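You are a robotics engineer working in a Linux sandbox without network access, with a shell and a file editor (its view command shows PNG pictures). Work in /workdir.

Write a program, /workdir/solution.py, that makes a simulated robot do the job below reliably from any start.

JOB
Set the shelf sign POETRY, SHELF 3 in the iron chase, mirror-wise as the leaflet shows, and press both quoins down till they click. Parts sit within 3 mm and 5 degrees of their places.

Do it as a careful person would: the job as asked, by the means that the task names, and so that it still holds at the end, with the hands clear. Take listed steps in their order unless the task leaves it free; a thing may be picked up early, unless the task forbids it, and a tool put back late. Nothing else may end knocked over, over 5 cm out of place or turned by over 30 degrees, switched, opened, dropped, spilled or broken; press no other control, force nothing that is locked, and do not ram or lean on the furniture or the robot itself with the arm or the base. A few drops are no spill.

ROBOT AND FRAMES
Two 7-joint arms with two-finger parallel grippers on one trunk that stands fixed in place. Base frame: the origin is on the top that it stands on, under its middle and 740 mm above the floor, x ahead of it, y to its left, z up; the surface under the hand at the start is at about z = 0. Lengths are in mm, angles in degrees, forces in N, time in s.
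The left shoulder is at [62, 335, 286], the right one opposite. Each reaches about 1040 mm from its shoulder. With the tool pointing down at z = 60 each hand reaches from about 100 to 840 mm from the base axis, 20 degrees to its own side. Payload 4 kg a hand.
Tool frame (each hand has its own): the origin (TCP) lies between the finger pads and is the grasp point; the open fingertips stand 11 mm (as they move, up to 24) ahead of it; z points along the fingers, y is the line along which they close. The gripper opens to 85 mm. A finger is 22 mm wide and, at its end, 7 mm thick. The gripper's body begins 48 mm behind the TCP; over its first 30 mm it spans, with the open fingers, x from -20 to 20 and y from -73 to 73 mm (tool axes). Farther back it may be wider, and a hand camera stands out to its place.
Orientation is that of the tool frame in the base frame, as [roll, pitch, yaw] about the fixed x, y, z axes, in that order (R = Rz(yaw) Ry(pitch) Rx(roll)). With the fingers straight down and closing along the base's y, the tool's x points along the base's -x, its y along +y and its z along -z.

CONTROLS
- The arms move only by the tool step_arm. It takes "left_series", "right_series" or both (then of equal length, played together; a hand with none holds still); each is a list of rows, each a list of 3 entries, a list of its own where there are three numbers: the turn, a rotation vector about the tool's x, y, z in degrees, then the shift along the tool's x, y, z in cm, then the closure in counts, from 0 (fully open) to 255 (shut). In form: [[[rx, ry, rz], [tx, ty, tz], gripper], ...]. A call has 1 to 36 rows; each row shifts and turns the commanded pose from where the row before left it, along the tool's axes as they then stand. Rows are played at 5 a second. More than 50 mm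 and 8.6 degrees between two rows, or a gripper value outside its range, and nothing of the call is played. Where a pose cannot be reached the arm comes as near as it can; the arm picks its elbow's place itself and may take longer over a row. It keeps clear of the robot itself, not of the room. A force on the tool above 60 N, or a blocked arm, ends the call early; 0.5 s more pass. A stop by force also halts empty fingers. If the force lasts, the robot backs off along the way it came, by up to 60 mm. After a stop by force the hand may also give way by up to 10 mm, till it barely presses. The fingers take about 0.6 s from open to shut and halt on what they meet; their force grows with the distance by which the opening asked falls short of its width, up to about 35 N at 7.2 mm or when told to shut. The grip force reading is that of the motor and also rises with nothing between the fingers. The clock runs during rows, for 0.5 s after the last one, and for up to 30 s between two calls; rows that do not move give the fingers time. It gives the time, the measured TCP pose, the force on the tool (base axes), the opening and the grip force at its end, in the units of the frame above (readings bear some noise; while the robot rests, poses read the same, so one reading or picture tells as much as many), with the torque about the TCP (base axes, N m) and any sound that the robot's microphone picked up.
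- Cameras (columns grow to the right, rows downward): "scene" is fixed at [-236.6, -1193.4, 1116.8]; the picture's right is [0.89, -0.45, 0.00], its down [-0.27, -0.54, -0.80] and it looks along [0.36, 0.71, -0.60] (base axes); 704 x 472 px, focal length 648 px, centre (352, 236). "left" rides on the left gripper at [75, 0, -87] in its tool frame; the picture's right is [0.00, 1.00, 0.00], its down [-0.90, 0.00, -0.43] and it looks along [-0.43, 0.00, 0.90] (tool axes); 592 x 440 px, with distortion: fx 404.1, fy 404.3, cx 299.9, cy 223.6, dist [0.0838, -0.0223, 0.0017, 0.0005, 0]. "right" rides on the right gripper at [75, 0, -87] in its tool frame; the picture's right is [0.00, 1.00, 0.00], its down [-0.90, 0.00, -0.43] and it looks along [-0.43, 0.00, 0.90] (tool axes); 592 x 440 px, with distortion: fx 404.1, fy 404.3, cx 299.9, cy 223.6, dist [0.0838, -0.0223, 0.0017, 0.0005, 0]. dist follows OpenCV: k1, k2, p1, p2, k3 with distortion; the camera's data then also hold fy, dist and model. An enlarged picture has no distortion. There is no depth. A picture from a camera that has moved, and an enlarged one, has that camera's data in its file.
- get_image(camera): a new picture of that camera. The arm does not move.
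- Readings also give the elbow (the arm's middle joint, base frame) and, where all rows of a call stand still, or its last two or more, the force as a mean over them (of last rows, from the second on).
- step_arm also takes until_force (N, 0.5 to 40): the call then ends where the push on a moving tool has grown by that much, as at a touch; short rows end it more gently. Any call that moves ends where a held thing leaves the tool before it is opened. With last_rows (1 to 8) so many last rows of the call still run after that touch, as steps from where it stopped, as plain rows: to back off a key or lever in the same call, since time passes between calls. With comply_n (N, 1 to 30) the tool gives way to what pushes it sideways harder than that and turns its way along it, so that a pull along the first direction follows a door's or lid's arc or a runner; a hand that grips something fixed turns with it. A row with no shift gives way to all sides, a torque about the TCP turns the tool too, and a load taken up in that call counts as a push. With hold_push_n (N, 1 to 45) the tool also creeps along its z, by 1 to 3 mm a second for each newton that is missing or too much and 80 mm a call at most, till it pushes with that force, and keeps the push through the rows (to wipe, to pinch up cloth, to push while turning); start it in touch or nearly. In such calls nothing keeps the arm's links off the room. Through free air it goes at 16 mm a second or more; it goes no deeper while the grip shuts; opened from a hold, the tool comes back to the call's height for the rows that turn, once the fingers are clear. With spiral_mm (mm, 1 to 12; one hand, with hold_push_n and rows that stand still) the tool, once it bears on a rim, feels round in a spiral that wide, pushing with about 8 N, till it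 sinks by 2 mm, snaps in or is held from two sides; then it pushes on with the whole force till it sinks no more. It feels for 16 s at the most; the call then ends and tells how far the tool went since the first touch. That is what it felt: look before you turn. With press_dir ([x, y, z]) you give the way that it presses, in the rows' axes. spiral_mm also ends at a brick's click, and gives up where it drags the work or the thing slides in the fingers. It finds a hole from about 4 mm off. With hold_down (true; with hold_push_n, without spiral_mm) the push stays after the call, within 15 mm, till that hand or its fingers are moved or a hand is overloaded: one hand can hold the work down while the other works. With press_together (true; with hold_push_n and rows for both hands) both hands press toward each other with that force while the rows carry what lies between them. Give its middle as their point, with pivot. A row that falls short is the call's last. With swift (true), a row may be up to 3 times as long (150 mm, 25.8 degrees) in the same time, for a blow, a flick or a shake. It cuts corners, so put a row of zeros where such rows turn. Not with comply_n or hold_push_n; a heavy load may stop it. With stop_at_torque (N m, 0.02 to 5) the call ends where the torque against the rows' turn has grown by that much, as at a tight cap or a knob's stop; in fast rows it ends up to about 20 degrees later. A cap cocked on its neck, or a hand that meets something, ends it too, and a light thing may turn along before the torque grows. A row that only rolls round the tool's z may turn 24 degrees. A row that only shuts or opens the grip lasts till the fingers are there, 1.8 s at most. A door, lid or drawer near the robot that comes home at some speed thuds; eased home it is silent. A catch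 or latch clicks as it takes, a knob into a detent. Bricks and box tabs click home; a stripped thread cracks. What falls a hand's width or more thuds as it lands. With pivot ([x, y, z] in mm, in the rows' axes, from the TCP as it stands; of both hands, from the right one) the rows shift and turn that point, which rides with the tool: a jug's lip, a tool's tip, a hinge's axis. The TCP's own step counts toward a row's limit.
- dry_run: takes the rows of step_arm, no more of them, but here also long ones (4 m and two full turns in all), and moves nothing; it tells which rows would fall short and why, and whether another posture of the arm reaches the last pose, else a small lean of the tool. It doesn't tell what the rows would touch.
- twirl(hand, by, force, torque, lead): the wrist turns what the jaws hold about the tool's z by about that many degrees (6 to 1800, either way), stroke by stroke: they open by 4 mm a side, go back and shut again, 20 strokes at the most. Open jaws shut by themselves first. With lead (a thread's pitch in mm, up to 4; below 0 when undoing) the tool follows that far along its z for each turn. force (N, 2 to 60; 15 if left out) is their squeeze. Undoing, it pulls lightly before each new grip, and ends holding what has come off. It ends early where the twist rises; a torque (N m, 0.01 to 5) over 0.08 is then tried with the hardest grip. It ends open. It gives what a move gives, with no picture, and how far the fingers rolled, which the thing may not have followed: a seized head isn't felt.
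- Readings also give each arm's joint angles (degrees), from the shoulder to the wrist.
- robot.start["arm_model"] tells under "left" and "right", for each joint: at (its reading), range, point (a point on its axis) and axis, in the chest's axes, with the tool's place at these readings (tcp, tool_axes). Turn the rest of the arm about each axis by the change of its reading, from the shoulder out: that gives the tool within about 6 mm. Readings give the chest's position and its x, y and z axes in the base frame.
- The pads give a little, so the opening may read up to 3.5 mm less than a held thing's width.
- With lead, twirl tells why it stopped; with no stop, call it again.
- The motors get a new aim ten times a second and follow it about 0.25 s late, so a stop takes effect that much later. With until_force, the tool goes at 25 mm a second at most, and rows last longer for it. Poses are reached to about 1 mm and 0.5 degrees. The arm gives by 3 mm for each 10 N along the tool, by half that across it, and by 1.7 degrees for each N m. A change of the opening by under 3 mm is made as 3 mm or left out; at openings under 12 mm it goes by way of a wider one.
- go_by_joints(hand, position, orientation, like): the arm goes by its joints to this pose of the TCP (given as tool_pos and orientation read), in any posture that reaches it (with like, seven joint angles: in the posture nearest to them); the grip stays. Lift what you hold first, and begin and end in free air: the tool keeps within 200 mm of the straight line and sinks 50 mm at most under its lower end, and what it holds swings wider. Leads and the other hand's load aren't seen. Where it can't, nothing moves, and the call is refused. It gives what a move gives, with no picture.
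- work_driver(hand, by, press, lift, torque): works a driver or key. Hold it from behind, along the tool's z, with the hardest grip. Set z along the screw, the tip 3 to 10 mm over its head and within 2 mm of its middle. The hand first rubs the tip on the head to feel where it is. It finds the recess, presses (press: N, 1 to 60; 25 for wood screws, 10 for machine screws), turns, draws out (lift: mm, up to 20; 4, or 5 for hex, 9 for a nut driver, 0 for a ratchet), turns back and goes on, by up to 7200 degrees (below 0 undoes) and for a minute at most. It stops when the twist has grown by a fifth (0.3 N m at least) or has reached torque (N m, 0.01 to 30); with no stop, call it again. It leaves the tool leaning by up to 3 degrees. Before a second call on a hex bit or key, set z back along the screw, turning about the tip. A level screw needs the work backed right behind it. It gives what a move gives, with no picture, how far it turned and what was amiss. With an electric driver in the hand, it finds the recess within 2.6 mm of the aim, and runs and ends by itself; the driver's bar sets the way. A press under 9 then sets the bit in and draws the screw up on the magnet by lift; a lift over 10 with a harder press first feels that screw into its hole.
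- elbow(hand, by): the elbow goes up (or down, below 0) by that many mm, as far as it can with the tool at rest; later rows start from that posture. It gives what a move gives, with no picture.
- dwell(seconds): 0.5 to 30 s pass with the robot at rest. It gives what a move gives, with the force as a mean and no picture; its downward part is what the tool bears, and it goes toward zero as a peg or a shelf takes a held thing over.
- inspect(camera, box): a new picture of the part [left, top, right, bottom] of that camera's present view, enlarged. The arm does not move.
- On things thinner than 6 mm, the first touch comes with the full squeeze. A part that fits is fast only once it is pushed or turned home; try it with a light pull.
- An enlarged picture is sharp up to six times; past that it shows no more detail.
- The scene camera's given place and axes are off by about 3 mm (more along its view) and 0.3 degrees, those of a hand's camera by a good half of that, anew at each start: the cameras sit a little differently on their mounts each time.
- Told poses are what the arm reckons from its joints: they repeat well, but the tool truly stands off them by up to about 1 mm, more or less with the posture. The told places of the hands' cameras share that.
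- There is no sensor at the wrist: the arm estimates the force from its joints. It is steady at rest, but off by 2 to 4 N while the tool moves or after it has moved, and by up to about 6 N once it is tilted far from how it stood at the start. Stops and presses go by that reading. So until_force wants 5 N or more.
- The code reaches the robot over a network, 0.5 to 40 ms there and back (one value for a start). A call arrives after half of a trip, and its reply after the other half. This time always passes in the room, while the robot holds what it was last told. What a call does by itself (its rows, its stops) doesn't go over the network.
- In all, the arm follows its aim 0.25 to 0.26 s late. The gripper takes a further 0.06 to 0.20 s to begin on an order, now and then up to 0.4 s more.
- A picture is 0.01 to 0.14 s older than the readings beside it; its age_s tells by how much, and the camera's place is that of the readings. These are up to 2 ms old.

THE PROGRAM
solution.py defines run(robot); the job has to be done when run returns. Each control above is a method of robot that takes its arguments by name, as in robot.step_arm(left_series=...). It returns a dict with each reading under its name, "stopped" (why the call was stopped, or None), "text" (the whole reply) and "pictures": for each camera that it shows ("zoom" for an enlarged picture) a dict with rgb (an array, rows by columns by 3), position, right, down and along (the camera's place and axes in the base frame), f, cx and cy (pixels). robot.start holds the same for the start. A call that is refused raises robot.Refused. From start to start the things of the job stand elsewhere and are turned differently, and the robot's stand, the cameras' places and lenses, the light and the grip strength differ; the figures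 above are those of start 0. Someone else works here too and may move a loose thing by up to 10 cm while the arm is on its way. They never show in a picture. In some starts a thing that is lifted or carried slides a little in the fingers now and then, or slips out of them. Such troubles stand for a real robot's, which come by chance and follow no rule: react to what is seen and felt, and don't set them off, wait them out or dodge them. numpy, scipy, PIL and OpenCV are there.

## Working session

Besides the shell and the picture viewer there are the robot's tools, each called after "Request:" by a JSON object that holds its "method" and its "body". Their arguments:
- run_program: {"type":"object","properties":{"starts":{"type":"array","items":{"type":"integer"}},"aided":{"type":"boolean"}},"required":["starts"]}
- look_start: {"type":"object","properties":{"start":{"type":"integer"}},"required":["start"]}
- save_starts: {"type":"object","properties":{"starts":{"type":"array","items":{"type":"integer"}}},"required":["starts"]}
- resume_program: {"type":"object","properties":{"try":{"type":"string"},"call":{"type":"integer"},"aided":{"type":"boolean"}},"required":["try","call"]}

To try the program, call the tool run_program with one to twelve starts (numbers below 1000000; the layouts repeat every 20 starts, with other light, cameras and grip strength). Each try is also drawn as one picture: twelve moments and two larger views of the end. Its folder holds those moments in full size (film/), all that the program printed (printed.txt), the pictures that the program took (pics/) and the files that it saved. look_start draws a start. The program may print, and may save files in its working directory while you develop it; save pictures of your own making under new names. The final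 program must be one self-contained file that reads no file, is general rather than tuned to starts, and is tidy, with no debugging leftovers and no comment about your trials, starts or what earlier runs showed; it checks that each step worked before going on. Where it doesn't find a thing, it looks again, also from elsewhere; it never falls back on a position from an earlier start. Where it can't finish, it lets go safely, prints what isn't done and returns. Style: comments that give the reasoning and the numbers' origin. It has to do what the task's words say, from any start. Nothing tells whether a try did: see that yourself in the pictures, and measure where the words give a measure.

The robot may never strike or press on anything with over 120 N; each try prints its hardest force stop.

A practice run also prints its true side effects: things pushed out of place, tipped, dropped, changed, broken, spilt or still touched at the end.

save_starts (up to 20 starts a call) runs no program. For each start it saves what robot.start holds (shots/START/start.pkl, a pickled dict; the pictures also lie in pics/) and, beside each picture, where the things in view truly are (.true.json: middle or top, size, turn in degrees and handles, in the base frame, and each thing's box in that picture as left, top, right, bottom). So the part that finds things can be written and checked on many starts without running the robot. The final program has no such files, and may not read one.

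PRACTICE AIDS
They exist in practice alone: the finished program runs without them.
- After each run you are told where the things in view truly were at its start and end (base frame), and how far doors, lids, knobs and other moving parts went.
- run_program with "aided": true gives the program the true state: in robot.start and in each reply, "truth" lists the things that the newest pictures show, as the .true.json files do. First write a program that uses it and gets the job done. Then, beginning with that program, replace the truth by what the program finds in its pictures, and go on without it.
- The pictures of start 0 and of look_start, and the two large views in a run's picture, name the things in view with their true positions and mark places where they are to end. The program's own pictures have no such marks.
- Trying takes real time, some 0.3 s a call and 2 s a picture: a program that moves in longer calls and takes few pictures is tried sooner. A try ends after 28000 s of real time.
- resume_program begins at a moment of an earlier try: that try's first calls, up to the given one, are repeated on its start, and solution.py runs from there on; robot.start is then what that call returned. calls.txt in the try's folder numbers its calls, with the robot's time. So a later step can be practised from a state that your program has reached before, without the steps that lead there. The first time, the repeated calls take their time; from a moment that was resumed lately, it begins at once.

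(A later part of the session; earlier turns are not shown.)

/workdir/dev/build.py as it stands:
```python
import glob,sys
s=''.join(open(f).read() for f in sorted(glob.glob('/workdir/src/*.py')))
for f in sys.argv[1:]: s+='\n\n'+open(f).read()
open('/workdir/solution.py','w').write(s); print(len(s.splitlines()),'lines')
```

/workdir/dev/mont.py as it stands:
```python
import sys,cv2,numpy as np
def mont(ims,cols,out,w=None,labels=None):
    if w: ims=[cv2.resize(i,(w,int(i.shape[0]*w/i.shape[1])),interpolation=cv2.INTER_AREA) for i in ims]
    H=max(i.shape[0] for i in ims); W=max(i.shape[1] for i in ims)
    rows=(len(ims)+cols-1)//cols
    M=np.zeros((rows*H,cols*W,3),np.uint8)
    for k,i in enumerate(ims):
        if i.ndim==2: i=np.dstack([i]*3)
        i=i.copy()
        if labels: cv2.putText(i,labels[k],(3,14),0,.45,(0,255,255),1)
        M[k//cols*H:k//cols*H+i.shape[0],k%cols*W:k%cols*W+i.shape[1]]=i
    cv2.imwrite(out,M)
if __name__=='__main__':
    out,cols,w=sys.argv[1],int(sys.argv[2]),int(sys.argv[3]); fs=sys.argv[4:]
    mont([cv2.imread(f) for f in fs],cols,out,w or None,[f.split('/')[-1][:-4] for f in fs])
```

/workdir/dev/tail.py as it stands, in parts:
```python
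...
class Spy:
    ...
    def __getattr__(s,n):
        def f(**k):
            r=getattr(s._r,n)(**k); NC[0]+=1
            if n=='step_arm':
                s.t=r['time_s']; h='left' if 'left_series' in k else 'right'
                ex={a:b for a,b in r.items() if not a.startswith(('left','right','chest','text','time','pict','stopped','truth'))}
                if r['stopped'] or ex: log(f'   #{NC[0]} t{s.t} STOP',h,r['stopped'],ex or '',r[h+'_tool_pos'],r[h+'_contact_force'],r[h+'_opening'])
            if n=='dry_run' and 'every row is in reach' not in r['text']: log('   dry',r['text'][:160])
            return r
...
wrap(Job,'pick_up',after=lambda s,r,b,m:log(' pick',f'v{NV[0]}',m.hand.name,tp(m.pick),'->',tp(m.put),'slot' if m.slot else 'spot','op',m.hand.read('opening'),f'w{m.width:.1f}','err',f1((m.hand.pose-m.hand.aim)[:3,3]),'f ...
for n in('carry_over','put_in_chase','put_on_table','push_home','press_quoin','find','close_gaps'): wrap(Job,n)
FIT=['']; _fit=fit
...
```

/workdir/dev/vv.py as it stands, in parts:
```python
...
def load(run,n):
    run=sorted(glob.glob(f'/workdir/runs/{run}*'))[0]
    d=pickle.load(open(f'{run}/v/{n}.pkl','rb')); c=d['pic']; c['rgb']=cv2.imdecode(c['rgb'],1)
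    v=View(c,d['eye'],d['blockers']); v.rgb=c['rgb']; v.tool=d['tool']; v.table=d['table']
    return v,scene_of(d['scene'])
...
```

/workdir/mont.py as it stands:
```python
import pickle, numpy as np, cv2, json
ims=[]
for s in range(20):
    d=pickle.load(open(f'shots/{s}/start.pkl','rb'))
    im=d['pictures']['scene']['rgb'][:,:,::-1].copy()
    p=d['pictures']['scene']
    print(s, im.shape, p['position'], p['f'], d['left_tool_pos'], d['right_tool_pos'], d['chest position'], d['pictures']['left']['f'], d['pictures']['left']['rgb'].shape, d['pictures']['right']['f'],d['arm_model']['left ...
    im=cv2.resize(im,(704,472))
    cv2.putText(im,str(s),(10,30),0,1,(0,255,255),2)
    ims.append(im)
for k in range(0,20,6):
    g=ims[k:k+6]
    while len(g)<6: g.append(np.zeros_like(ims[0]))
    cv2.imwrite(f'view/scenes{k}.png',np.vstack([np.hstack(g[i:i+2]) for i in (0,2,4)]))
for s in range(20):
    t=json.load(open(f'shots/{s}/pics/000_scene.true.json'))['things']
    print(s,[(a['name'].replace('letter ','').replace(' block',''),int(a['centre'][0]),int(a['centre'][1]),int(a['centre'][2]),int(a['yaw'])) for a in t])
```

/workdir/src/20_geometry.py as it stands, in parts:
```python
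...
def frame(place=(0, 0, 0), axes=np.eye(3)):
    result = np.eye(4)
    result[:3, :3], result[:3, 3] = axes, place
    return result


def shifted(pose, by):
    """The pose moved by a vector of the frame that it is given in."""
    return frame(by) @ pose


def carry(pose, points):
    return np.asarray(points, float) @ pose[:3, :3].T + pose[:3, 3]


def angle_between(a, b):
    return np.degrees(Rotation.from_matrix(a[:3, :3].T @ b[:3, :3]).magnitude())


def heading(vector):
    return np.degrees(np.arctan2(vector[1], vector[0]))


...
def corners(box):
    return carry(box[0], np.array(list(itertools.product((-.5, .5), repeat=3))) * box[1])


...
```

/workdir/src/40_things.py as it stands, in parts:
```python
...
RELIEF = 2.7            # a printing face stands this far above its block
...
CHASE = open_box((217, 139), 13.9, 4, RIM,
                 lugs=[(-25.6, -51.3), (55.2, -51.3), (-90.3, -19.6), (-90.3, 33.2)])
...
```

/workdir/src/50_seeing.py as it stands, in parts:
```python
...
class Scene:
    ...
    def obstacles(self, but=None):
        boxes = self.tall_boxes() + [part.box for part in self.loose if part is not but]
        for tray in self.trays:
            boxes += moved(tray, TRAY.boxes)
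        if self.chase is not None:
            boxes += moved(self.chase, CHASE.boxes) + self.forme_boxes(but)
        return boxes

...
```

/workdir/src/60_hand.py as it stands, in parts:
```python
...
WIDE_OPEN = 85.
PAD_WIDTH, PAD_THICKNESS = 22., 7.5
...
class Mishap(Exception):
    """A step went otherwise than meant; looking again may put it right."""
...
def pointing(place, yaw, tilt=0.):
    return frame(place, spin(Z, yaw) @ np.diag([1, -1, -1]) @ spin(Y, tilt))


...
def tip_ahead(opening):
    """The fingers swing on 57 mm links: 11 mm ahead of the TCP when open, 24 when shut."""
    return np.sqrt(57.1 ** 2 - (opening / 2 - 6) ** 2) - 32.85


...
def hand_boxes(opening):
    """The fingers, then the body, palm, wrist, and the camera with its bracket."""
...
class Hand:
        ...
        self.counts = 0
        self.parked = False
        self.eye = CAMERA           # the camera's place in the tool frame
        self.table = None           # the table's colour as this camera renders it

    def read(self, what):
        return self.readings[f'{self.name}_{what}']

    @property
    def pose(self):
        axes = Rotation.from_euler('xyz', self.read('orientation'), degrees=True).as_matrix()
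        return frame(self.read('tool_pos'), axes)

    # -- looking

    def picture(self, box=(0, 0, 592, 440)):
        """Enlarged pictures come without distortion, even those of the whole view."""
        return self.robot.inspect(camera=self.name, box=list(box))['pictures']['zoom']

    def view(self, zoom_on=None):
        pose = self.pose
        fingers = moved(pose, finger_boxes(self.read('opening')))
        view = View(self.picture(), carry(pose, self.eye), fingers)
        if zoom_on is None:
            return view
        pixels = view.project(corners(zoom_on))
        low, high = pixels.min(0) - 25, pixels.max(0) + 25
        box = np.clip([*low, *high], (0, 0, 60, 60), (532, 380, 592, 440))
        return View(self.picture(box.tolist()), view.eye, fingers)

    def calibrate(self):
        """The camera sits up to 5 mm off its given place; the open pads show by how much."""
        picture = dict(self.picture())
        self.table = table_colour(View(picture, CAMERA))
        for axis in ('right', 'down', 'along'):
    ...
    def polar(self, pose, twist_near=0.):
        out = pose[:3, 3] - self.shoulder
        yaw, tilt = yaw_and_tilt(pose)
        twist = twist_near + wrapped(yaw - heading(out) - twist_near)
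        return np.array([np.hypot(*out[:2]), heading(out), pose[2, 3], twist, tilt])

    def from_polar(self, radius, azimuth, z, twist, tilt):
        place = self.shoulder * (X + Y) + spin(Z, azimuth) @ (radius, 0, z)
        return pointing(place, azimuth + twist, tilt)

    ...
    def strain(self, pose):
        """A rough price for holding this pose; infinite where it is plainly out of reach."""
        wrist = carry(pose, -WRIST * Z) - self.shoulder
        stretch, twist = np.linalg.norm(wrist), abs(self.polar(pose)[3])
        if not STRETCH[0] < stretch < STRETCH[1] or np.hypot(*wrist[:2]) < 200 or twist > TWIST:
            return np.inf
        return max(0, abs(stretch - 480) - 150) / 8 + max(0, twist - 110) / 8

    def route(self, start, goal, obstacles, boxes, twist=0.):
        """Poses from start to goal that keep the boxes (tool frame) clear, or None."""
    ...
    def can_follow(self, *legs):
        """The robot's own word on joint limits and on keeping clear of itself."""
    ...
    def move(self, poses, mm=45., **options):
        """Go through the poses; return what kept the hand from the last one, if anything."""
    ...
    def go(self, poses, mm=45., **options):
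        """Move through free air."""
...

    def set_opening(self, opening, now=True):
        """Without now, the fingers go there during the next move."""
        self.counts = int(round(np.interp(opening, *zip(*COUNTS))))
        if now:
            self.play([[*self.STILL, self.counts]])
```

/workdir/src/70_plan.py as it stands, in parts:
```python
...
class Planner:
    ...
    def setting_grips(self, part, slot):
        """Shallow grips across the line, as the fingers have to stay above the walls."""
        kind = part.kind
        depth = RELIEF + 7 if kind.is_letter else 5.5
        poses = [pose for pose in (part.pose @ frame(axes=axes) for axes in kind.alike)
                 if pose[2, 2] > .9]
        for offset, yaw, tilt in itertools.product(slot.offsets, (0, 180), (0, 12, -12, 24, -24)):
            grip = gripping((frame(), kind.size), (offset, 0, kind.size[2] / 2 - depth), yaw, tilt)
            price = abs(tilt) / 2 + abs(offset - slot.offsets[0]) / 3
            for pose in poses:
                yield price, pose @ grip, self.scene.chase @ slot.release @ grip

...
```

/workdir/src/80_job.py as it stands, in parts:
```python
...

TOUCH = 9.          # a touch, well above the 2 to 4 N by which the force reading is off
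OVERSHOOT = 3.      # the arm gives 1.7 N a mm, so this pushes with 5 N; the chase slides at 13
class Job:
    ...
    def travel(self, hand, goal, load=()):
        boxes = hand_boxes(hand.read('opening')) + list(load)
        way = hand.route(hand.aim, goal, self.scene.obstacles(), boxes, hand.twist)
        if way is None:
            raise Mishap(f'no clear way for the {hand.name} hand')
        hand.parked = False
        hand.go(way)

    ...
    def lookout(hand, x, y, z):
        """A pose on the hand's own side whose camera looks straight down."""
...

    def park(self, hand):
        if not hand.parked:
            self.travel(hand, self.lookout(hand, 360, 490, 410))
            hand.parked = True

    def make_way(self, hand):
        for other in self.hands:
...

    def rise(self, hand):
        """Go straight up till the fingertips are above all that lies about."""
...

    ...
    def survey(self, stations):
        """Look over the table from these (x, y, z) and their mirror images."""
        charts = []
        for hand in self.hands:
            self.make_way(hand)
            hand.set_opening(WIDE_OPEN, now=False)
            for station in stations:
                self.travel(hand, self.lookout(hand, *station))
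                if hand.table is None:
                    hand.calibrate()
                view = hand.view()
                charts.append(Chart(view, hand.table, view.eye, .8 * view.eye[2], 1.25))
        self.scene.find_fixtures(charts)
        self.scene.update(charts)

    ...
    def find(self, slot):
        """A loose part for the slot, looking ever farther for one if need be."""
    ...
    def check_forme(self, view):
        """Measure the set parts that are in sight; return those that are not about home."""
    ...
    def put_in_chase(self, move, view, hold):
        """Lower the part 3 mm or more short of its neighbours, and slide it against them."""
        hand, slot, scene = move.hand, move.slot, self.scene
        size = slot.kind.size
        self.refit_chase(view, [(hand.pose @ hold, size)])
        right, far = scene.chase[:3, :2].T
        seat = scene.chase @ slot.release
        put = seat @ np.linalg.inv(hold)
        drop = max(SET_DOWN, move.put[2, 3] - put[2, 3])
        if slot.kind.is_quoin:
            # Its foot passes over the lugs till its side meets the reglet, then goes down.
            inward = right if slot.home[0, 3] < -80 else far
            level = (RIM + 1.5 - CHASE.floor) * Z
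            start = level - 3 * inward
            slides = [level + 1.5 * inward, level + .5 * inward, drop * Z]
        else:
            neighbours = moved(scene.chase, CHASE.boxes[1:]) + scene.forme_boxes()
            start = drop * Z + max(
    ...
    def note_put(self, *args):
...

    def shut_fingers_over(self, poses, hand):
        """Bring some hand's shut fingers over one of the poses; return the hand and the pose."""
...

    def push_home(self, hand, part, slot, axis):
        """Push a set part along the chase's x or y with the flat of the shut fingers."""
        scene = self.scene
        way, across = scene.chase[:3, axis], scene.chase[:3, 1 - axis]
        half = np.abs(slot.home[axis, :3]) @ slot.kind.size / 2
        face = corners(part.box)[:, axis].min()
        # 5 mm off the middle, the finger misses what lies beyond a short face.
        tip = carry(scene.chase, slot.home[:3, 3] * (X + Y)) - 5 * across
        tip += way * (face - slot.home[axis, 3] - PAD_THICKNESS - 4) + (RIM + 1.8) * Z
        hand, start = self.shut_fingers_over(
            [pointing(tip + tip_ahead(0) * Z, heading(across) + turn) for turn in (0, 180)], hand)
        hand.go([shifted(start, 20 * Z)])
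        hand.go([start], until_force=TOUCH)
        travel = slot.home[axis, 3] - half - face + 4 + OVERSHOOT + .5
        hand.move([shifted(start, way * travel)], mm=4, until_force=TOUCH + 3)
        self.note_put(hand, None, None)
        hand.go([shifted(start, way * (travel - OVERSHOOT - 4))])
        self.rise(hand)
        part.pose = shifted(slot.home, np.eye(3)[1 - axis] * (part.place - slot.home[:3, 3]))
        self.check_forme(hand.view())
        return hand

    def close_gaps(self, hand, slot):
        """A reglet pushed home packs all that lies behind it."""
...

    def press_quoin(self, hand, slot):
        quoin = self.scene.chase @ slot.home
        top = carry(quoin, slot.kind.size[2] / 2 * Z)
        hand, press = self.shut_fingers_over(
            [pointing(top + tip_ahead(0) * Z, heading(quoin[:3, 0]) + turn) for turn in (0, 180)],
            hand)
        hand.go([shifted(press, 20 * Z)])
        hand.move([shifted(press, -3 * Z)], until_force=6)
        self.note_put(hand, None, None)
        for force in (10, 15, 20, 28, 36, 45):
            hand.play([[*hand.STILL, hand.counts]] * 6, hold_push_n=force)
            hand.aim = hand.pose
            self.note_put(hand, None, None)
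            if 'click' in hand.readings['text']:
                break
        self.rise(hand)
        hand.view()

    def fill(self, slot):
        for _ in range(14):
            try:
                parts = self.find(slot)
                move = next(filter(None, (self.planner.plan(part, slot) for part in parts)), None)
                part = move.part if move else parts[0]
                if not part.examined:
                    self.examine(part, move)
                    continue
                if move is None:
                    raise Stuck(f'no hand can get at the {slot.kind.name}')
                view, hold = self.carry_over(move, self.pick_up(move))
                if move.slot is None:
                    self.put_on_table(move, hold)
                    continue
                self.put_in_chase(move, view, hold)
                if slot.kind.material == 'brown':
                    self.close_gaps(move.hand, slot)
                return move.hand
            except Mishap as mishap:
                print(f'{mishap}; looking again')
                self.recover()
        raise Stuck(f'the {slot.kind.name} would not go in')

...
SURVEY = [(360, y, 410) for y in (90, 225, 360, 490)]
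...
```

View /workdir/view/a.png

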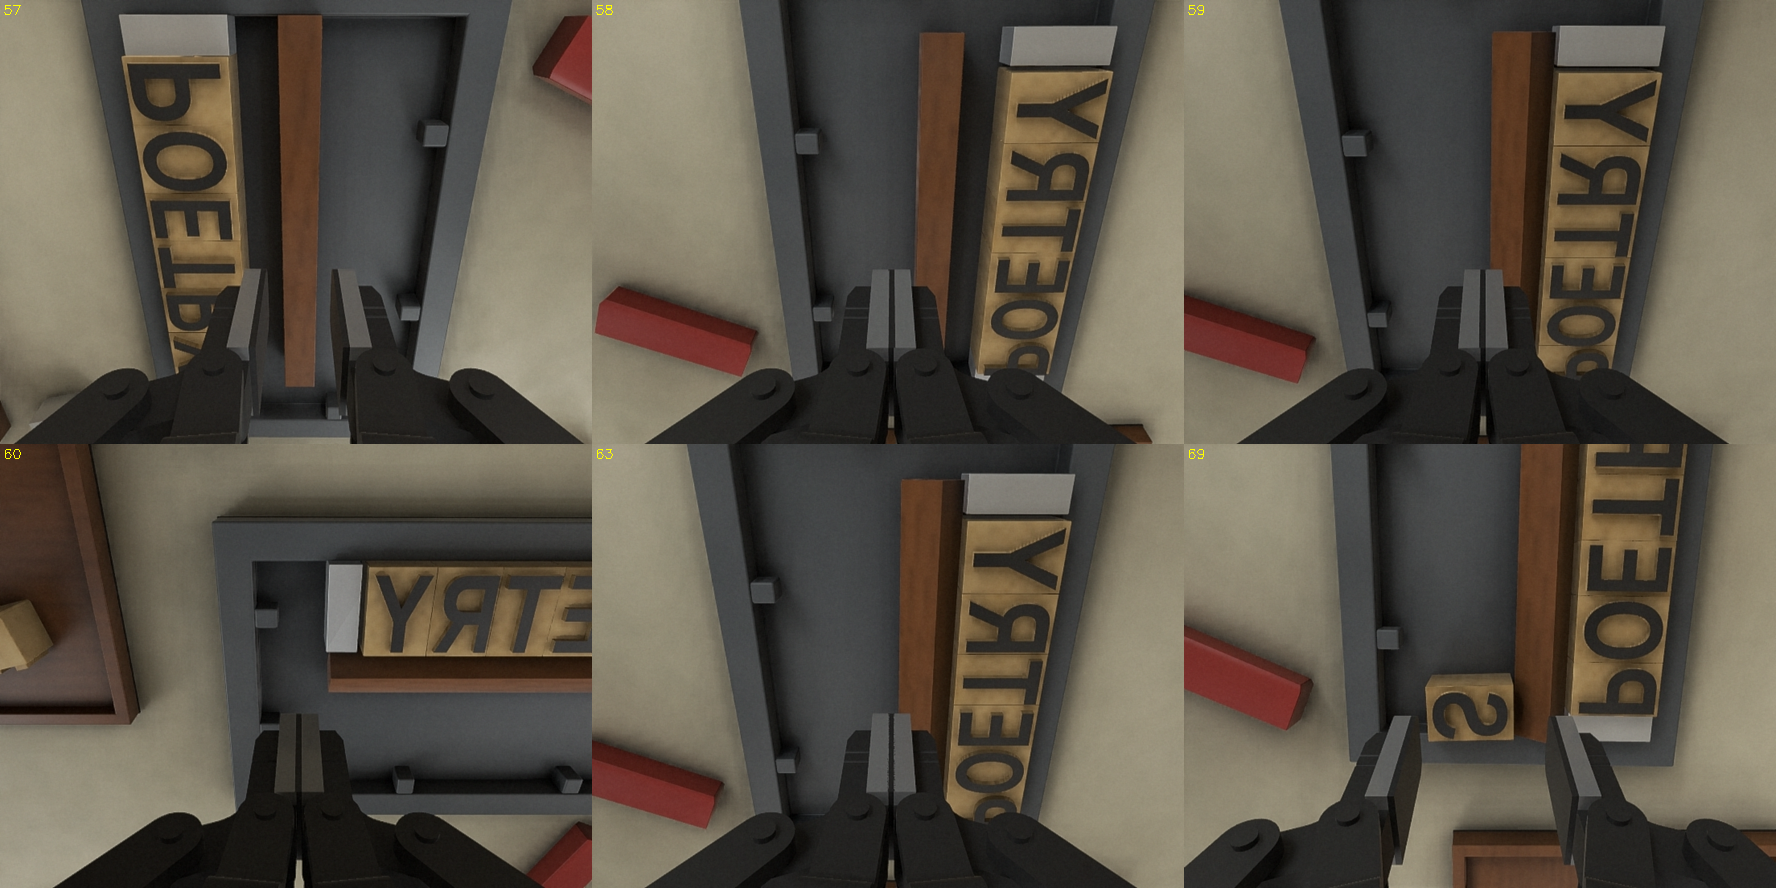

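```bash
cd /workdir; cat dev/lib.py | head -60; python3 - <<'E'
import pickle,glob
d=pickle.load(open(sorted(glob.glob('shots/0/start.pkl'))[0],'rb'))
import json
print(d['arm_model']['left']); print(d['arm_model']['right'])
E
ls runs | tail -20; ls notes* 2>/dev/null
```

```text
import glob,pickle,json,sys,time
for f in sorted(glob.glob('/workdir/src/*.py')): exec(compile(open(f).read(),f,'exec'))
np.set_printoptions(suppress=True,precision=2,linewidth=200)
from mont import mont
def undist(c):
    if 'dist' not in c: return c
    K=np.array([[c['f'],0,c['cx']-.5],[0,c['fy'],c['cy']-.5],[0,0,1]]); K2=K.copy(); K2[1,1]=c['f']
    d=dict(c); d['rgb']=cv2.undistort(np.ascontiguousarray(c['rgb']),K,np.array(c['dist']),None,K2); del d['dist']; return d
def tool(r,h): return frame(r[h+'_tool_pos'],Rotation.from_euler('xyz',r[h+'_orientation'],degrees=True).as_matrix())
def draw(rgb,view,outline,pose,k=1,blockers=(),im=None,col=(0,255,0)):
    if im is None: im=cv2.resize(np.ascontiguousarray(rgb[:,:,::-1]),None,fx=k,fy=k,interpolation=cv2.INTER_CUBIC)
    p,n,i=outline.shown(view,pose,blockers)
    for u in view.project(p): cv2.circle(im,tuple(np.rint(((u+.5)*k-.5)*16).astype(int)),10,col,-1,cv2.LINE_AA,4)
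    return im
def pad_outline_dev():
    yi,yo,zt,zb,x=44.3,49.6,7.8,-26.3,11
    E=[]
    for s in(1,-1):
        q=[(x,s*yi,zb),(x,s*yi,zt-2),(x,s*yo,zt-2),(x,s*yo,zb)]
        E+=[(q[0],q[1],X,X,False),(q[2],q[3],X,X,False)]+[(q[3],q[0],X,X,False)]*3+[((x,s*yi,zt),(x,s*yo,zt),X,X,False)]*2
    return Outline(E,1.)
def calib(pic,T):
    c=dict(undist(pic))
    for k in('right','down','along'): c[k]=np.array(c[k])@T[:3,:3]
    P,s=max((fit([View(c,(75,0,-86.8))],pad_outline_dev(),frame(z*Z),[(False,a,5) for a in(X,Y,Z)],rounds=5) for z in(-4,0,4)),key=lambda r:r[1])
    return np.array([75,0,-86.8])-P[:3,3],s
def truth(n):
    T={}
    for f in glob.glob(f'/workdir/shots/{n%20}/pics/*.true.json'):
        for t in json.load(open(f))['things']: T[(t['name'],tuple(t['centre']))]=t
    return list(T.values())
def kname(n):
    if n.startswith('letter'): return n.split()[1].upper()
    return {'narrow quad':'quad','word space block':'word space','figure three block':'3'}.get(n,n)
NEED=sorted(list('POETRYSHELF3AN')+['quad','quad','word space','long reglet','long reglet','short reglet','red quoin','blue quoin'])
def compare(sc,s,quiet=False):
    import collections
    got=collections.Counter(p.kind.name for p in sc.loose); need=collections.Counter(NEED); msg=[]; E=[]
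    for t in truth(s):
        n=kname(t['name'])
        if n=='iron chase':
            msg.append('chase %s %.1f'%((sc.chase[:2,3]-t['centre'][:2]).round(1),wrapped(heading(sc.chase[:3,0])-t['yaw'])) if sc.chase is not None else 'NO CHASE'); continue
        c=[p for p in sc.loose if p.kind.name==n and np.linalg.norm(p.place[:2]-t['centre'][:2])<12]
        if not c: msg.append(f'MISS {n} {t["centre"]}'); continue
        p=c[0]; e=p.place-t['centre']; a=min(angle_between(p.pose,frame(axes=spin(Z,t['yaw'])@q)) for q in p.kind.alike); E.append((np.linalg.norm(e[:2]),min(a,abs(180-a),abs(90-a))))
        if np.linalg.norm(e)>3 or a>5: msg.append(f'{n} {e.round(1)} {a:.0f}')
    print(s,'missing',dict(need-got),'extra',[(p.kind.name,p.place[:2].round().tolist()) for p in sc.loose if p.kind.name in (got-need)],'trays',len(sc.trays),'leaf',None if sc.leaflet is None else (sc.leaflet[:2,3].round().tolist(),float(round(heading(sc.leaflet[:3,0]),1))),'err',np.mean(E,0),np.max(E,0),msg)
{'at': [23.01, 25.06, 40.46, 89.36, -16.83, 71.76, -159.98], 'range': [[-175.0, 175.0], [-126.0, 126.0], [-175.0, 175.0], [2.0, 145.0], [-175.0, 175.0], [-117.0, 117.0], [-175.0, 175.0]], 'point': [[60.0, 330.0, -128.3], [62.1, 334.9, 0.0], [146.6, 306.0, 190.6], [230.2, 265.2, 379.4], [417.8, 327.3, 312.6], [512.3, 361.6, 279.6], [512.6, 361.5, 112.1]], 'axis': [[0.0, 0.0, -1.0], [0.3908, 0.9205, 0.0], [0.3899, -0.1656, 0.9058], [-0.2437, 0.9301, 0.2749], [0.8923, 0.3261, -0.3121], [-0.3433, 0.9392, -0.0002], [0.001, 0.0001, -1.0]], 'slides': [False, False, False, False, False, False, False], 'tcp': [512.7, 361.5, -29.9], 'tool_axes': [[-1.0, -0.001, -0.001], [-0.001, 1.0, 0.0001], [0.001, 0.0001, -1.0]]}
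{'at': [38.18, 15.75, -5.32, 82.14, 1.41, 82.19, 136.49], 'range': [[-175.0, 175.0], [-126.0, 126.0], [-175.0, 175.0], [2.0, 145.0], [-175.0, 175.0], [-117.0, 117.0], [-175.0, 175.0]], 'point': [[60.0, -330.0, -128.3], [63.3, -334.2, 0.0], [112.2, -303.9, 202.5], [152.7, -264.0, 405.2], [298.1, -117.2, 376.9], [374.1, -44.8, 362.5], [373.9, -44.6, 195.1]], 'axis': [[0.0, 0.0, 1.0], [-0.6182, 0.786, 0.0], [-0.2134, -0.1678, -0.9624], [-0.6856, 0.7275, 0.0252], [-0.7186, -0.682, 0.1361], [-0.6883, 0.7254, 0.0007], [0.0007, -0.0004, 1.0]], 'slides': [False, False, False, False, False, False, False], 'tcp': [373.8, -44.6, 53.0], 'tool_axes': [[-1.0, 0.0002, 0.0007], [0.0002, 1.0, 0.0004], [-0.0007, 0.0004, -1.0]]}
010_start110
010_start111
011_start0
012_start0
013_start12
013_start13
013_start14
013_start15
013_start16
013_start17
013_start18
013_start19
013_start2
013_start6
013_start7
013_start8
014_start0
015_start0
016_start0
016_start12
```

```bash
cd /workdir; cat > dev/exp_post.py <<'E'
import time
LOG=open('log.txt','w')
def log(*a): print(*a,file=LOG,flush=True)
def run(robot):
    job=Job(robot); rng=np.random.default_rng(1)
    for hand in job.hands:
        job.make_way(hand)
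        def J(): return ' '.join('%4d'%v for v in hand.read('joint angles'))+' elb '+' '.join('%4d'%v for v in hand.read('elbow'))+' t%.1f'%hand.readings['time_s']
        log(hand.name,J())
        for st in SURVEY:
            job.travel(hand,job.lookout(hand,*st)); log('look',st,J())
        for k in range(14):
            while True:
                p=pointing((rng.uniform(170,440),hand.side*rng.uniform(-150,450),110),rng.uniform(-180,180),rng.choice([0,0,12,25]))
                if hand.strain(p)<12: break
            way=hand.route(hand.aim,p,job.scene.obstacles(),hand_boxes(85),hand.twist)
            if way is None: log('noway'); continue
            ok=hand.can_follow(way); hand.parked=False
            r=hand.move(way) if ok else 'dry no'
            log(k,np.round(hand.polar(p)),r,J())
            if k>=7:
                try:
                    hand.readings=robot.elbow(hand=hand.name,by=300); log('     elbow',J(),np.round((hand.pose-hand.aim)[:3,3],1),hand.readings['text'][:120].replace('\n','|'))
                except robot.Refused as e: log('refused',e)
        job.park(hand); log('park',J())
        hand.readings=robot.go_by_joints(hand=hand.name,position=hand.read('tool_pos'),orientation=hand.read('orientation'),like=[-hand.side*27,20,0,80,0,90,117])
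        log('gbj',J(),hand.readings['text'][:200].replace('\n','|')); hand.aim=hand.pose
E
python3 dev/build.py dev/exp_post.py
```

```text
1582 lines
```

Request:
{"method": "run_program", "body": {"starts": [0]}}

```text
start 0: the program ran to its end; ended at 237 s after 89 calls; force stops 0; side effects: none; picture: runs/017_start0/film.png
truly, at the start (base frame, mm): iron chase middle [365.0, 130.0, 8.0], turned -90.0 degrees; narrow quad middle [153.0, 169.0, 9.0], turned 36.0 degrees; letter p block middle [201.0, -149.0, 12.0], turned -122.0 degrees; letter o block middle [149.0, 113.0, 12.0], turned 93.0 degrees; letter e block middle [616.0, 404.0, 12.0], turned 86.0 degrees; letter t block middle [249.0, 217.0, 12.0], turned -47.0 degrees; letter r block middle [391.0, -201.0, 18.0], turned 149.0 degrees; letter y block middle [472.0, -232.0, 18.0], turned 132.0 degrees; narrow quad middle [347.0, -337.0, 9.0], turned 157.0 degrees; long reglet middle [487.0, 105.0, 9.0], turned -94.0 degrees; letter s block middle [592.0, -138.0, 12.0], turned -76.0 degrees; letter h block middle [534.0, 329.0, 12.0], turned -173.0 degrees; letter e block middle [276.0, 362.0, 12.0], turned 168.0 degrees; letter l block middle [201.0, 279.0, 12.0], turned -17.0 degrees; letter f block middle [348.0, 597.0, 12.0], turned -57.0 degrees; word space block middle [485.0, 238.0, 9.0], turned -165.0 degrees
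truly, at the end (base frame, mm): iron chase middle [365.0, 130.0, 8.0], turned -90.0 degrees; narrow quad middle [153.0, 169.0, 9.0], turned 36.0 degrees; letter p block middle [201.0, -149.0, 12.0], turned -122.0 degrees; letter o block middle [149.0, 113.0, 12.0], turned 93.0 degrees; letter e block middle [616.0, 404.0, 12.0], turned 86.0 degrees; letter t block middle [249.0, 217.0, 12.0], turned -47.0 degrees; letter r block middle [391.0, -201.0, 18.0], turned 149.0 degrees; letter y block middle [472.0, -232.0, 18.0], turned 132.0 degrees; narrow quad middle [347.0, -337.0, 9.0], turned 157.0 degrees; long reglet middle [487.0, 105.0, 9.0], turned -94.0 degrees; letter s block middle [592.0, -138.0, 12.0], turned -76.0 degrees; letter h block middle [534.0, 329.0, 12.0], turned -173.0 degrees; letter e block middle [276.0, 362.0, 12.0], turned 168.0 degrees; letter l block middle [201.0, 279.0, 12.0], turned -17.0 degrees; letter f block middle [348.0, 597.0, 12.0], turned -57.0 degrees; word space block middle [485.0, 238.0, 9.0], turned -165.0 degrees
```

```bash
cd /workdir; cut -c1-200 runs/017_start0/log.txt
```

```text
left   23   25   40   89  -16   71 -160 elb  229  265  664 t0.0
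look (360, 90, 410)   28    1    6   90  -20   80   70 elb   72  330  705 t10.9
look (360, 225, 410)   16   -2   17   94  -21   89   91 elb   45  340  706 t12.4
look (360, 360, 410)    2    2   30   89  -20   98  116 elb   79  334  706 t14.1
look (360, 490, 410)  -12   14   41   78  -23  108  140 elb  165  360  692 t15.7
0 [ 261.   19.  110. -147.   25.] None  -22   29   11  117  -15   58  172 elb  249  414  652 t17.9
1 [ 268.  -35.  110. -135.   25.] None   10   29  -14  118   -7   54  152 elb  265  300  651 t20.7
2 [383. -49. 110. 152.  25.] None   89   54   62   94  -29   78 -123 elb   71  -15  525 t32.1
3 [285. -48. 110. -83.   0.] None   34   17  -15  131    9   31   74 elb  167  262  687 t39.5
4 [366. -64. 110. 154.   0.] None   95   28   44  120  -29   42 -122 elb   46  124  653 t46.9
5 [ 267.  -47.  110. -140.   12.] None    5   27  -42  125   15   43  128 elb  252  317  659 t56.8
6 [343. -28. 110. -52.  25.] None  -21   26  -34  133  -29   18   98 elb  228  404  665 t60.1
7 [277.  -4. 110.  45.   0.] None   38   19   45  134  -25   33  -14 elb  176  246  680 t64.9
     elbow   29   17   33  134  -18   31  -22 elb  176  272  686 t66.2 [ 0.1  0.8 -0.1] time_s: 66.2|left_tool_pos: [338.4, 316.8, 109.9]|left_orientation: [179.7, -0.2, 40.5]|left_contact_force: [-1.
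8 [582. -52. 110.  63.  25.] None   85   47   37   87   -4   43  -67 elb   90   16  566 t70.0
     elbow   70   43   10   86   23   45  -89 elb  163   58  590 t71.9 [-0.4  0.5 -0.6] time_s: 71.9|left_tool_pos: [417.3, -125.7, 109.4]|left_orientation: [-180.0, -24.9, 10.5]|left_contact_force: [
9 [ 248.   -8.  110. -119.   12.] None  -56   47  -80  130   45   53   73 elb  219  589  576 t77.8
     elbow  -25   20  -26  131    0   36  128 elb  188  399  680 t80.7 [ 0.1  0.7 -0.9] time_s: 80.7|left_tool_pos: [308.0, 302.5, 109.1]|left_orientation: [-179.9, -11.7, -126.9]|left_contact_force: 
10 [338. -13. 110. 116.  25.] None   63   41   53  112  -11   53 -110 elb  190   82  599 t89.8
     elbow   46   33   26  112    7   52 -131 elb  225  163  634 t91.5 [ 0.2  1.  -0.9] time_s: 91.5|left_tool_pos: [391.5, 261.0, 109.1]|left_orientation: [179.5, -24.9, 103.7]|left_contact_force: [-
11 [ 492.  -49.  110. -102.    0.] None   16   51  -57   92   47   63   64 elb  374  248  554 t98.5
     elbow   36   38  -18   93   14   50   90 elb  272  179  617 t100.6 [ 0.2  0.9 -1.5] time_s: 100.6|left_tool_pos: [386.8, -34.3, 108.5]|left_orientation: [179.9, 0.1, -150.6]|left_contact_force: [
12 [340.   5. 110. 130.   0.] None   37   33   62  123  -41   47  -85 elb  252  194  635 t112.1
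     elbow   14   23   27  123  -17   37 -110 elb  227  292  671 t114.0 [ 0.4  0.8 -0.4] time_s: 114.0|left_tool_pos: [401.3, 367.6, 109.6]|left_orientation: [179.8, 0.1, 135.6]|left_contact_force: [-
13 [514. -69. 110. 122.   0.] None   71   38    4   89   -2   51 -118 elb  149   81  612 t117.8
     elbow   71   38    4   89   -3   51 -118 elb  150   81  613 t118.7 [ 0.1  0.9 -1.9] time_s: 118.7|left_tool_pos: [244.1, -144.8, 108.1]|left_orientation: [-179.9, -0.3, 52.3]|left_contact_force: 
park  -87   27  -73   75    4  101  104 elb   60  516  663 t125.1
gbj  -43   12    0   77  -16  104  130 elb  124  397  695 t129.8 time_s: 129.8|left_tool_pos: [359.7, 490.4, 409.4]|left_orientation: [-179.9, -22.1, -89.9]|left_contact_force: [-0.3, 1.2, -0.5]|left_
right  -21   13   29   78  -21  107  137 elb  149 -370  695 t3.5
look (360, 90, 410)   21    1    0   90  -20   80   70 elb   72 -331  705 t133.9
look (360, 225, 410)    8   -2   10   94  -21   89   92 elb   46 -338  705 t135.4
look (360, 360, 410)   -4    2   23   89  -20   98  116 elb   78 -337  705 t137.9
look (360, 490, 410)  -15   13   36   78  -22  108  139 elb  159 -365  693 t139.5
0 [303.  -3. 110. -75.   0.] None   12   19   20  129  -11   33  -61 elb  198 -306  681 t145.7
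1 [246.  53. 110.  89.  25.] None  -18   34  -57  134    8   33   98 elb  279 -412  635 t155.2
2 [541.  60. 110.   2.   0.] None   57   42   -3   83    2   55    1 elb  214  -95  598 t159.1
3 [356.  -2. 110. 141.   0.] None  -23   26  -27  118   19   38  122 elb  228 -409  662 t162.7
4 [557.  53. 110.  64.   0.] None   43   45  -17   78   14   58   53 elb  281 -130  583 t166.8
5 [362.  55. 110.  14.   0.] None   48   24   -6  119    4   37   10 elb  178 -204  670 t170.2
6 [292.  58. 110. 124.  12.] None   12   30  -47  123   18   43  110 elb  269 -290  649 t174.0
7 [476.  62. 110. -14.   0.] None   63   34    2   97   -2   47  -12 elb  173 -118  631 t178.6
     elbow   63   34    2   98   -2   47  -11 elb  173 -118  631 t179.4 [-1.7 -1.  -1.8] time_s: 179.4|left_tool_pos: [359.7, 490.4, 409.5]|left_orientation: [-179.9, -22.1, -89.9]|left_contact_force:
8 [358.  17. 110.  95.   0.] None    4   24  -15  119   10   37   84 elb  236 -323  667 t182.0
     elbow    4   24  -15  119   11   37   84 elb  236 -321  668 t182.9 [-1.4 -0.5 -1.3] time_s: 182.9|left_tool_pos: [359.6, 490.3, 409.5]|left_orientation: [-179.9, -22.1, -89.9]|left_contact_force:
9 [ 256.   38.  110. -148.   25.] None   92   44   66  120  -25   62 -118 elb   58  -31  582 t190.6
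     elbow   69   30   29  119   -2   55 -148 elb  140 -129  645 t192.7 [-0.9 -1.4 -0.5] time_s: 192.7|left_tool_pos: [359.6, 490.3, 409.5]|left_orientation: [-179.9, -22.1, -89.9]|left_contact_force:
10 [374.  62. 110. 144.  25.] None   18   55  -60   95   29   73  119 elb  388 -227  527 t203.8
     elbow   44   39  -13   96   -4   66  153 elb  256 -147  611 t206.2 [-2.  -1.5 -1.5] time_s: 206.2|left_tool_pos: [359.7, 490.3, 409.5]|left_orientation: [-179.9, -22.1, -89.9]|left_contact_force:
11 [313.  48. 110.  11.   0.] None   72   20   32  128  -19   35   34 elb  112 -185  678 t210.8
     elbow   59   19   15  128   -9   33   23 elb  137 -210  682 t212.3 [-0.9 -1.4 -0.6] time_s: 212.3|left_tool_pos: [359.7, 490.3, 409.5]|left_orientation: [-179.9, -22.1, -89.9]|left_contact_force:
12 [267.  30. 110.  92.  12.] None    6   17  -10  133  -15   33  119 elb  188 -321  686 t215.2
     elbow    6   17   -9  133  -15   33  119 elb  188 -320  687 t216.1 [-0.5 -1.3 -0.4] time_s: 216.1|left_tool_pos: [359.7, 490.3, 409.5]|left_orientation: [-179.9, -22.1, -89.9]|left_contact_force:
13 [299.  46. 110. -94.  12.] None  103   31   64  130  -26   38  -68 elb   14 -109  640 t222.3
     elbow   81   21   31  129    1   33 -100 elb   89 -174  676 t224.3 [-1.  -1.1 -0.8] time_s: 224.3|left_tool_pos: [359.6, 490.3, 409.5]|left_orientation: [-179.9, -22.1, -89.9]|left_contact_force:
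park   89  -45   73   78   23  107   79 elb   67 -625  586 t231.3
gbj  -15   13   37   78  -22  107  139 elb  159 -364  692 t236.7 time_s: 236.7|left_tool_pos: [359.7, 490.3, 409.5]|left_orientation: [-179.9, -22.1, -89.9]|left_contact_force: [0.1, 1.3, -0.5]|left_t
```

```bash
cd /workdir; cp -r src src_v3; python3 - <<'E'
import re
def sub(f,a,b,cnt=1):
    s=open(f).read(); assert a in s,(f,a); open(f,'w').write(s.replace(a,b,cnt))
H='src/60_hand.py'; J='src/80_job.py'; P='src/70_plan.py'
sub(H,'''    def set_opening(self''','''    @property
    def is_contorted(self):
        """Rows let the elbow drift, at worst till the upper arm leans back over the shoulder."""
        joints = self.read('joint angles')
        return joints[1] < 0 or abs(joints[2]) > 90

    def swing_to(self, pose):
        """Go by joints, high in the air, into the plain posture with the elbow up."""
        _, azimuth, _, twist, _ = self.polar(pose)
        try:
            self.readings = self.robot.go_by_joints(
                hand=self.name, position=pose[:3, 3].tolist(),
                orientation=Rotation.from_matrix(pose[:3, :3]).as_euler('xyz', True).tolist(),
                like=[-self.side * azimuth, 25, 0, 90, 0, 80, -self.side * twist])
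        except self.robot.Refused as refusal:
            raise Mishap(f'the {self.name} hand could not swing over: {refusal}') from None
        self.aim = self.pose

    def set_opening(self''')
sub(J,'''    def park(self, hand):
        if not hand.parked:
            self.travel(hand, self.lookout(hand, 360, 490, 410))
            hand.parked = True
''','''    def go_aloft(self, hand, goal):
        """Going by joints may sink 50 mm, so it starts above the leaflet's top."""
        radius, azimuth, z, twist, _ = hand.polar(hand.aim, hand.twist)
        if z < ALOFT - 30:
            try:
                self.travel(hand, hand.from_polar(np.clip(radius, 330, 400), azimuth, ALOFT,
                                                  np.clip(twist, -130, 130), 0))
            except Mishap:
                if hand.pose[2, 3] < ALOFT / 2:
                    raise
        hand.parked = False
        hand.swing_to(goal)

    def park(self, hand):
        if not hand.parked:
            self.go_aloft(hand, self.lookout(hand, *SURVEY[-1]))
            hand.parked = True
''')
sub(J,'''            hand.set_opening(WIDE_OPEN, now=False)
            for station in stations:
                self.travel(hand, self.lookout(hand, *station))
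''','''            hand.set_opening(WIDE_OPEN)
            for station in stations:
                self.go_aloft(hand, self.lookout(hand, *station))
''')
sub(J,'''TOUCH = 9. ''','''ALOFT = 310.
TOUCH = 9. ''')
sub(J,'''        seat = scene.chase @ slot.release
        put = seat @ np.linalg.inv(hold)
''','''        seat = scene.chase @ slot.release
        put = min((seat @ frame(axes=axes) @ np.linalg.inv(hold) for axes in slot.kind.alike),
                  key=lambda pose: angle_between(pose, move.put))
''')
s=open(J).read()
a=s.index('    def push_home'); b=s.index('    def press_quoin')
s=s[:a]+'''    def push_home(self, hand, slot):
        """Push the first reglet up to its line with the side of the shut fingers.

        They reach down to the floor, for pushed near its top the reglet would tip over.
        """
        scene = self.scene
        reglet, far = scene.forme[-1], scene.chase[:3, 1]
        behind_it = corners(reglet.box)[:, 1].min() - PAD_WIDTH / 2 - 4
        tcp = carry(scene.chase, (slot.home[0, 3], behind_it, CHASE.floor + 2.5 + tip_ahead(0)))
        hand, start = self.shut_fingers_over(
            [pointing(tcp, heading(far) + turn) for turn in (0, 180)], hand)
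        hand.go([shifted(start, 28 * Z)])
        hand.go([start], until_force=TOUCH)
        travel = corners((slot.home, slot.kind.size))[:, 1].min() - PAD_WIDTH / 2 - behind_it
        hand.move([shifted(start, far * (travel + OVERSHOOT))], mm=4, until_force=TOUCH + 3)
        self.note_put(hand, None, None)
        hand.go([shifted(start, far * (travel - 4))])
        self.rise(hand)
        reglet.pose = slot.home
        self.check_forme(hand.view())
        return hand

'''+s[b:]
s=s.replace('''                if slot.kind.material == 'brown':
                    self.close_gaps(move.hand, slot)
''','''                if slot.release[1, 3] < slot.home[1, 3]:
                    self.push_home(move.hand, slot)
''')
s=s.replace('''            try:
                parts = self.find(slot)
''','''            try:
                for hand in self.hands:
                    if hand.is_contorted:
                        self.park(hand)
                parts = self.find(slot)
''')
open(J,'w').write(s)
sub(P,"depth = RELIEF + 7 if kind.is_letter else 5.5","depth = 5.5 + RELIEF * kind.is_letter")
T='dev/tail.py'
sub(T,",'find','close_gaps')",",'find','park')")
sub(T,"            if n=='dry_run'","            if n=='go_by_joints' and r['stopped']: log('   GBJ',r['text'][:200])\n            if n=='dry_run'")
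E
python3 dev/build.py dev/tail.py; grep -n "^==" runs/016_start0/log.txt | head -12; echo /workdir/runs/016_start0/state_8.pkl > dev/resume.txt
```

```text
1665 lines
2:== 0 quad call 20 t 28.4 real 31
14:== 1 P call 53 t 74.5 real 59
24:== 2 O call 95 t 138.7 real 112
32:== 3 E call 115 t 161.4 real 129
45:== 4 T call 151 t 215.5 real 165
55:== 5 R call 176 t 242.7 real 183
63:== 6 Y call 196 t 268.0 real 202
71:== 7 quad call 216 t 290.9 real 220
79:== 8 long reglet call 236 t 317.8 real 240
107:== 9 S call 292 t 377.7 real 289
115:== 10 H call 312 t 402.0 real 308
127:== 11 E call 336 t 432.2 real 332
```

Request:
{"method": "resume_program", "body": {"try": "016_start0", "call": 236}}

```text
start 0: the program ran to its end; ended at 723 s after 234 calls; force stops 0; side effects: none; picture: runs/018_start0/film.png
truly, at the start (base frame, mm): iron chase middle [365.0, 130.0, 8.0], turned -90.0 degrees; narrow quad middle [153.0, 169.0, 9.0], turned 36.0 degrees; letter p block middle [201.0, -149.0, 12.0], turned -122.0 degrees; letter o block middle [149.0, 113.0, 12.0], turned 93.0 degrees; letter e block middle [616.0, 404.0, 12.0], turned 86.0 degrees; letter t block middle [249.0, 217.0, 12.0], turned -47.0 degrees; letter r block middle [391.0, -201.0, 18.0], turned 149.0 degrees; letter y block middle [472.0, -232.0, 18.0], turned 132.0 degrees; narrow quad middle [347.0, -337.0, 9.0], turned 157.0 degrees; long reglet middle [487.0, 105.0, 9.0], turned -94.0 degrees; letter s block middle [592.0, -138.0, 12.0], turned -76.0 degrees; letter h block middle [534.0, 329.0, 12.0], turned -173.0 degrees; letter e block middle [276.0, 362.0, 12.0], turned 168.0 degrees; letter l block middle [201.0, 279.0, 12.0], turned -17.0 degrees; letter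 f block middle [348.0, 597.0, 12.0], turned -57.0 degrees; word space block middle [485.0, 238.0, 9.0], turned -165.0 degrees
truly, at the end (base frame, mm): iron chase middle [365.0, 130.0, 8.0], turned -90.0 degrees; narrow quad middle [404.0, 41.0, 13.0], turned 90.0 degrees; letter p block middle [404.0, 58.0, 16.0], turned -90.0 degrees; letter o block middle [404.0, 81.0, 16.0], turned -90.0 degrees; letter e block middle [404.0, 104.0, 16.0], turned -90.0 degrees; letter t block middle [404.0, 124.0, 16.0], turned -90.0 degrees; letter r block middle [404.0, 147.0, 16.0], turned -90.0 degrees; letter y block middle [404.0, 171.0, 16.0], turned -90.0 degrees; long reglet middle [380.0, 115.0, 13.0], turned -90.0 degrees; letter s block middle [356.0, 47.0, 16.0], turned -90.0 degrees; letter h block middle [356.0, 71.0, 16.0], turned -90.0 degrees; letter l block middle [201.0, 279.0, 12.0], turned -17.0 degrees; letter f block middle [348.0, 597.0, 12.0], turned -57.0 degrees; word space block middle [485.0, 238.0, 9.0], turned -165.0 degrees; figure three block middle [509.0, -303.0, 12.0], turned 161.0 degrees; long reglet middle [538.0, 169.0, 9.0], turned -90.0 degrees
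Not done: the E is nowhere to be seen.
```

```bash
cd /workdir; cut -c1-330 runs/018_start0/log.txt | head -70
```

```text
== 8 long reglet call 0 t 317.8 real 184
 exam v1 long reglet (488.7 102.9 8.5)h86.2 -> ['long reglet(487.8 103.9 8.5)h86.2*'] gone []
 pick v2 left (487.8 103.9 35.7)(266.2 0.0) -> (362.5 115.3 40.9)(269.9 0.0) slot op 14.0 w14.0 err (-0.2 0.3 -0.2) fit 0.87(-0.0 -0.0)0.0
   hold v3 0.89 d (-0.4 0.0 0.5) (-0.0 0.7 0.0)
   chase v3 0.82(-0.6 -0.9)0.1
   put part (0.3 2.1 1.2) tool (364.0 114.3 41.0) aim- (-0.1 -2.6 0.0) F [-0.5, 5.4, 1.6]
   chase v4 0.82(-0.1 -0.2)0.0
   forme T(0.1 0.3 0.1) R(1.7 -0.1 0.8) Y(1.3 -0.2 0.3) qu(-0.6 -0.2 0.1) lo(-0.2 -16.2 0.1) amiss []
   chase v5 0.83(1.2 0.2)0.1
   forme T(0.4 -0.5 -0.3) R(0.6 -0.5 0.0) Y(0.5 -0.6 0.4) qu(-1.3 -0.4 0.6) lo(-0.1 -16.8 0.0) amiss []
   put  tool (362.4 113.8 31.0) aim- (2.5 0.4 -0.6) F [-6.3, 0.0, 0.3]
   chase v6 0.82(-0.6 -0.2)0.0
   forme T(0.2 -0.0 -0.1) R(0.3 -0.1 0.4) Y(0.2 -0.2 0.0) qu(-1.6 -0.1 0.7) lo(-0.5 -0.1 -0.1) amiss []
== 9 S call 31 t 355.0 real 213
 exam v7 S (593.5 -139.0 11.5)h-75.5 -> ['S(592.7 -138.4 11.5)h-76.2*'] gone []
 pick v8 right (593.4 -141.4 37.5)(103.8 12.0) -> (356.5 43.0 47.7)(90.0 12.0) slot op 34.1 w34.0 err (-0.9 0.0 -0.3) fit 0.75(-0.3 0.1)0.0
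   hold v9 0.79 d (0.4 0.0 -0.4) (0.0 0.4 -0.0)
   chase v9 0.82(-0.1 1.1)0.0
   put part (0.4 -0.2 7.2) tool (356.3 43.8 48.0) aim- (2.1 -2.5 -0.3) F [-5.5, 3.1, 0.6]
   chase v10 0.82(-0.2 -0.3)0.0
   forme R(1.0 0.2 0.0) Y(0.2 -0.2 0.0) qu(-1.6 -0.1 0.7) lo(-0.5 -0.1 -0.1) S(0.1 -0.1 0.2) amiss []
== 10 H call 53 t 387.6 real 242
 exam v11 H (534.8 328.6 11.5)h-172.9 -> ['H(534.4 328.8 11.5)h-172.8*'] gone []
 pick v12 left (529.8 328.2 37.5)(7.2 12.0) -> (356.2 66.2 48.2)(90.0 12.0) slot op 34.1 w34.0 err (0.0 -0.3 -0.1) fit 0.68(-0.4 0.1)0.3
   hold v13 0.75 d (0.1 -0.0 0.1) (0.0 1.6 -0.0)
   chase v13 0.82(0.4 -0.3)0.1
   put part (0.7 -0.3 6.6) tool (356.4 65.2 47.7) aim- (2.1 -2.2 0.5) F [-4.8, 3.8, 0.9]
   chase v14 0.82(-0.3 0.4)0.1
   forme Y(0.2 -0.2 0.0)! qu(-1.6 -0.1 0.7) lo(-0.5 -0.1 -0.1) S(0.5 0.0 -0.4) H(-0.0 -0.3 0.0) amiss ['Y']
== 11 E call 75 t 416.7 real 267
 survey v22 chase (366.3 129.1 0.0)h-89.9 trays 2 L(399,325) N(390,375) short(279,-74) A(458,490) red q(240,57) word (486,237) F(347,596) 3(509,-303) L(201,278) blue (188,387) long (539,167)
 exam v23 L (399.9 325.7 17.5)h19.8 -> ['L(398.6 325.8 17.5)h13.5*'] gone []
 exam v24 L (201.1 278.8 11.5)h-16.6 -> ['L(201.7 279.0 11.5)h-17.0*'] gone []
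 survey v32 chase (366.3 128.9 0.0)h-89.9 trays 2 L(201,279) L(400,323) A(459,490) N(391,376) word (485,238) 3(508,-303) long (539,168) short(279,-75) F(347,597) red q(241,58) blue (188,387)
 exam v33 L (400.2 323.1 17.5)h17.7 -> ['L(398.7 326.3 17.5)h15.9*'] gone []
 survey v41 chase (366.2 128.0 0.0)h89.9 trays 2 L(201,279) short(279,-75) S(356,45) red q(241,59) long (380,102) L(398,324) R(404,146) E(404,103) N(390,376) quad(405,40) Y(404,169) P(404,57) blue (188,386) quad(408,186) F(347,596) word (486,237) 3(509,-303) long (539,168)
 exam v42 E (404.7 103.1 15.5)h-87.6 -> ['T(404.7 123.6 15.5)h-90.0*', 'O(404.8 81.0 15.5)h-89.4*'] gone []
 exam v43 S (356.7 45.8 15.5)h-90.0 -> [] gone []
 exam v44 L (398.0 324.2 17.5)h16.9 -> ['L(398.8 325.4 17.5)h12.1*', 'L(366.4 402.2 17.5)h179.9'] gone []
 exam v45 R (404.4 146.4 15.5)h-88.5 -> [] gone []
 exam v46 Y (404.7 169.3 15.5)h-90.8 -> [] gone []
 exam v47 P (405.0 57.8 15.5)h-90.6 -> [] gone []
 survey v55 chase (366.4 128.7 0.0)h-89.9 trays 2 L(201,279) T(404,123) O(404,80) L(399,325) N(391,376) short(279,-75) A(458,489) red q(241,57) word (486,237) F(347,596) 3(509,-304) blue (189,387) long (539,168)
 exam v56 L (399.9 325.3 17.5)h18.8 -> ['L(398.8 326.0 17.5)h13.8*'] gone []
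 survey v64 chase (365.9 129.1 0.0)h-90.0 trays 2 L(201,279) T(404,123) O(404,80) L(400,322) A(458,489) N(390,376) word (485,237) 3(509,-303) long (539,168) short(278,-75) F(347,597) red q(241,58) blue (189,387)
 exam v65 L (400.4 322.9 17.5)h17.1 -> ['L(398.5 326.3 17.5)h16.5*'] gone []
 survey v73 chase (365.7 128.5 0.0)h-89.9 trays 2 L(201,279) T(404,123) O(404,80) L(398,326) short(279,-75) red q(241,59) N(390,376) blue (188,386) F(347,596) word (485,237) 3(509,-303) long (539,168)
  !! find #234 v73 Stuck the E is nowhere to be seen
```

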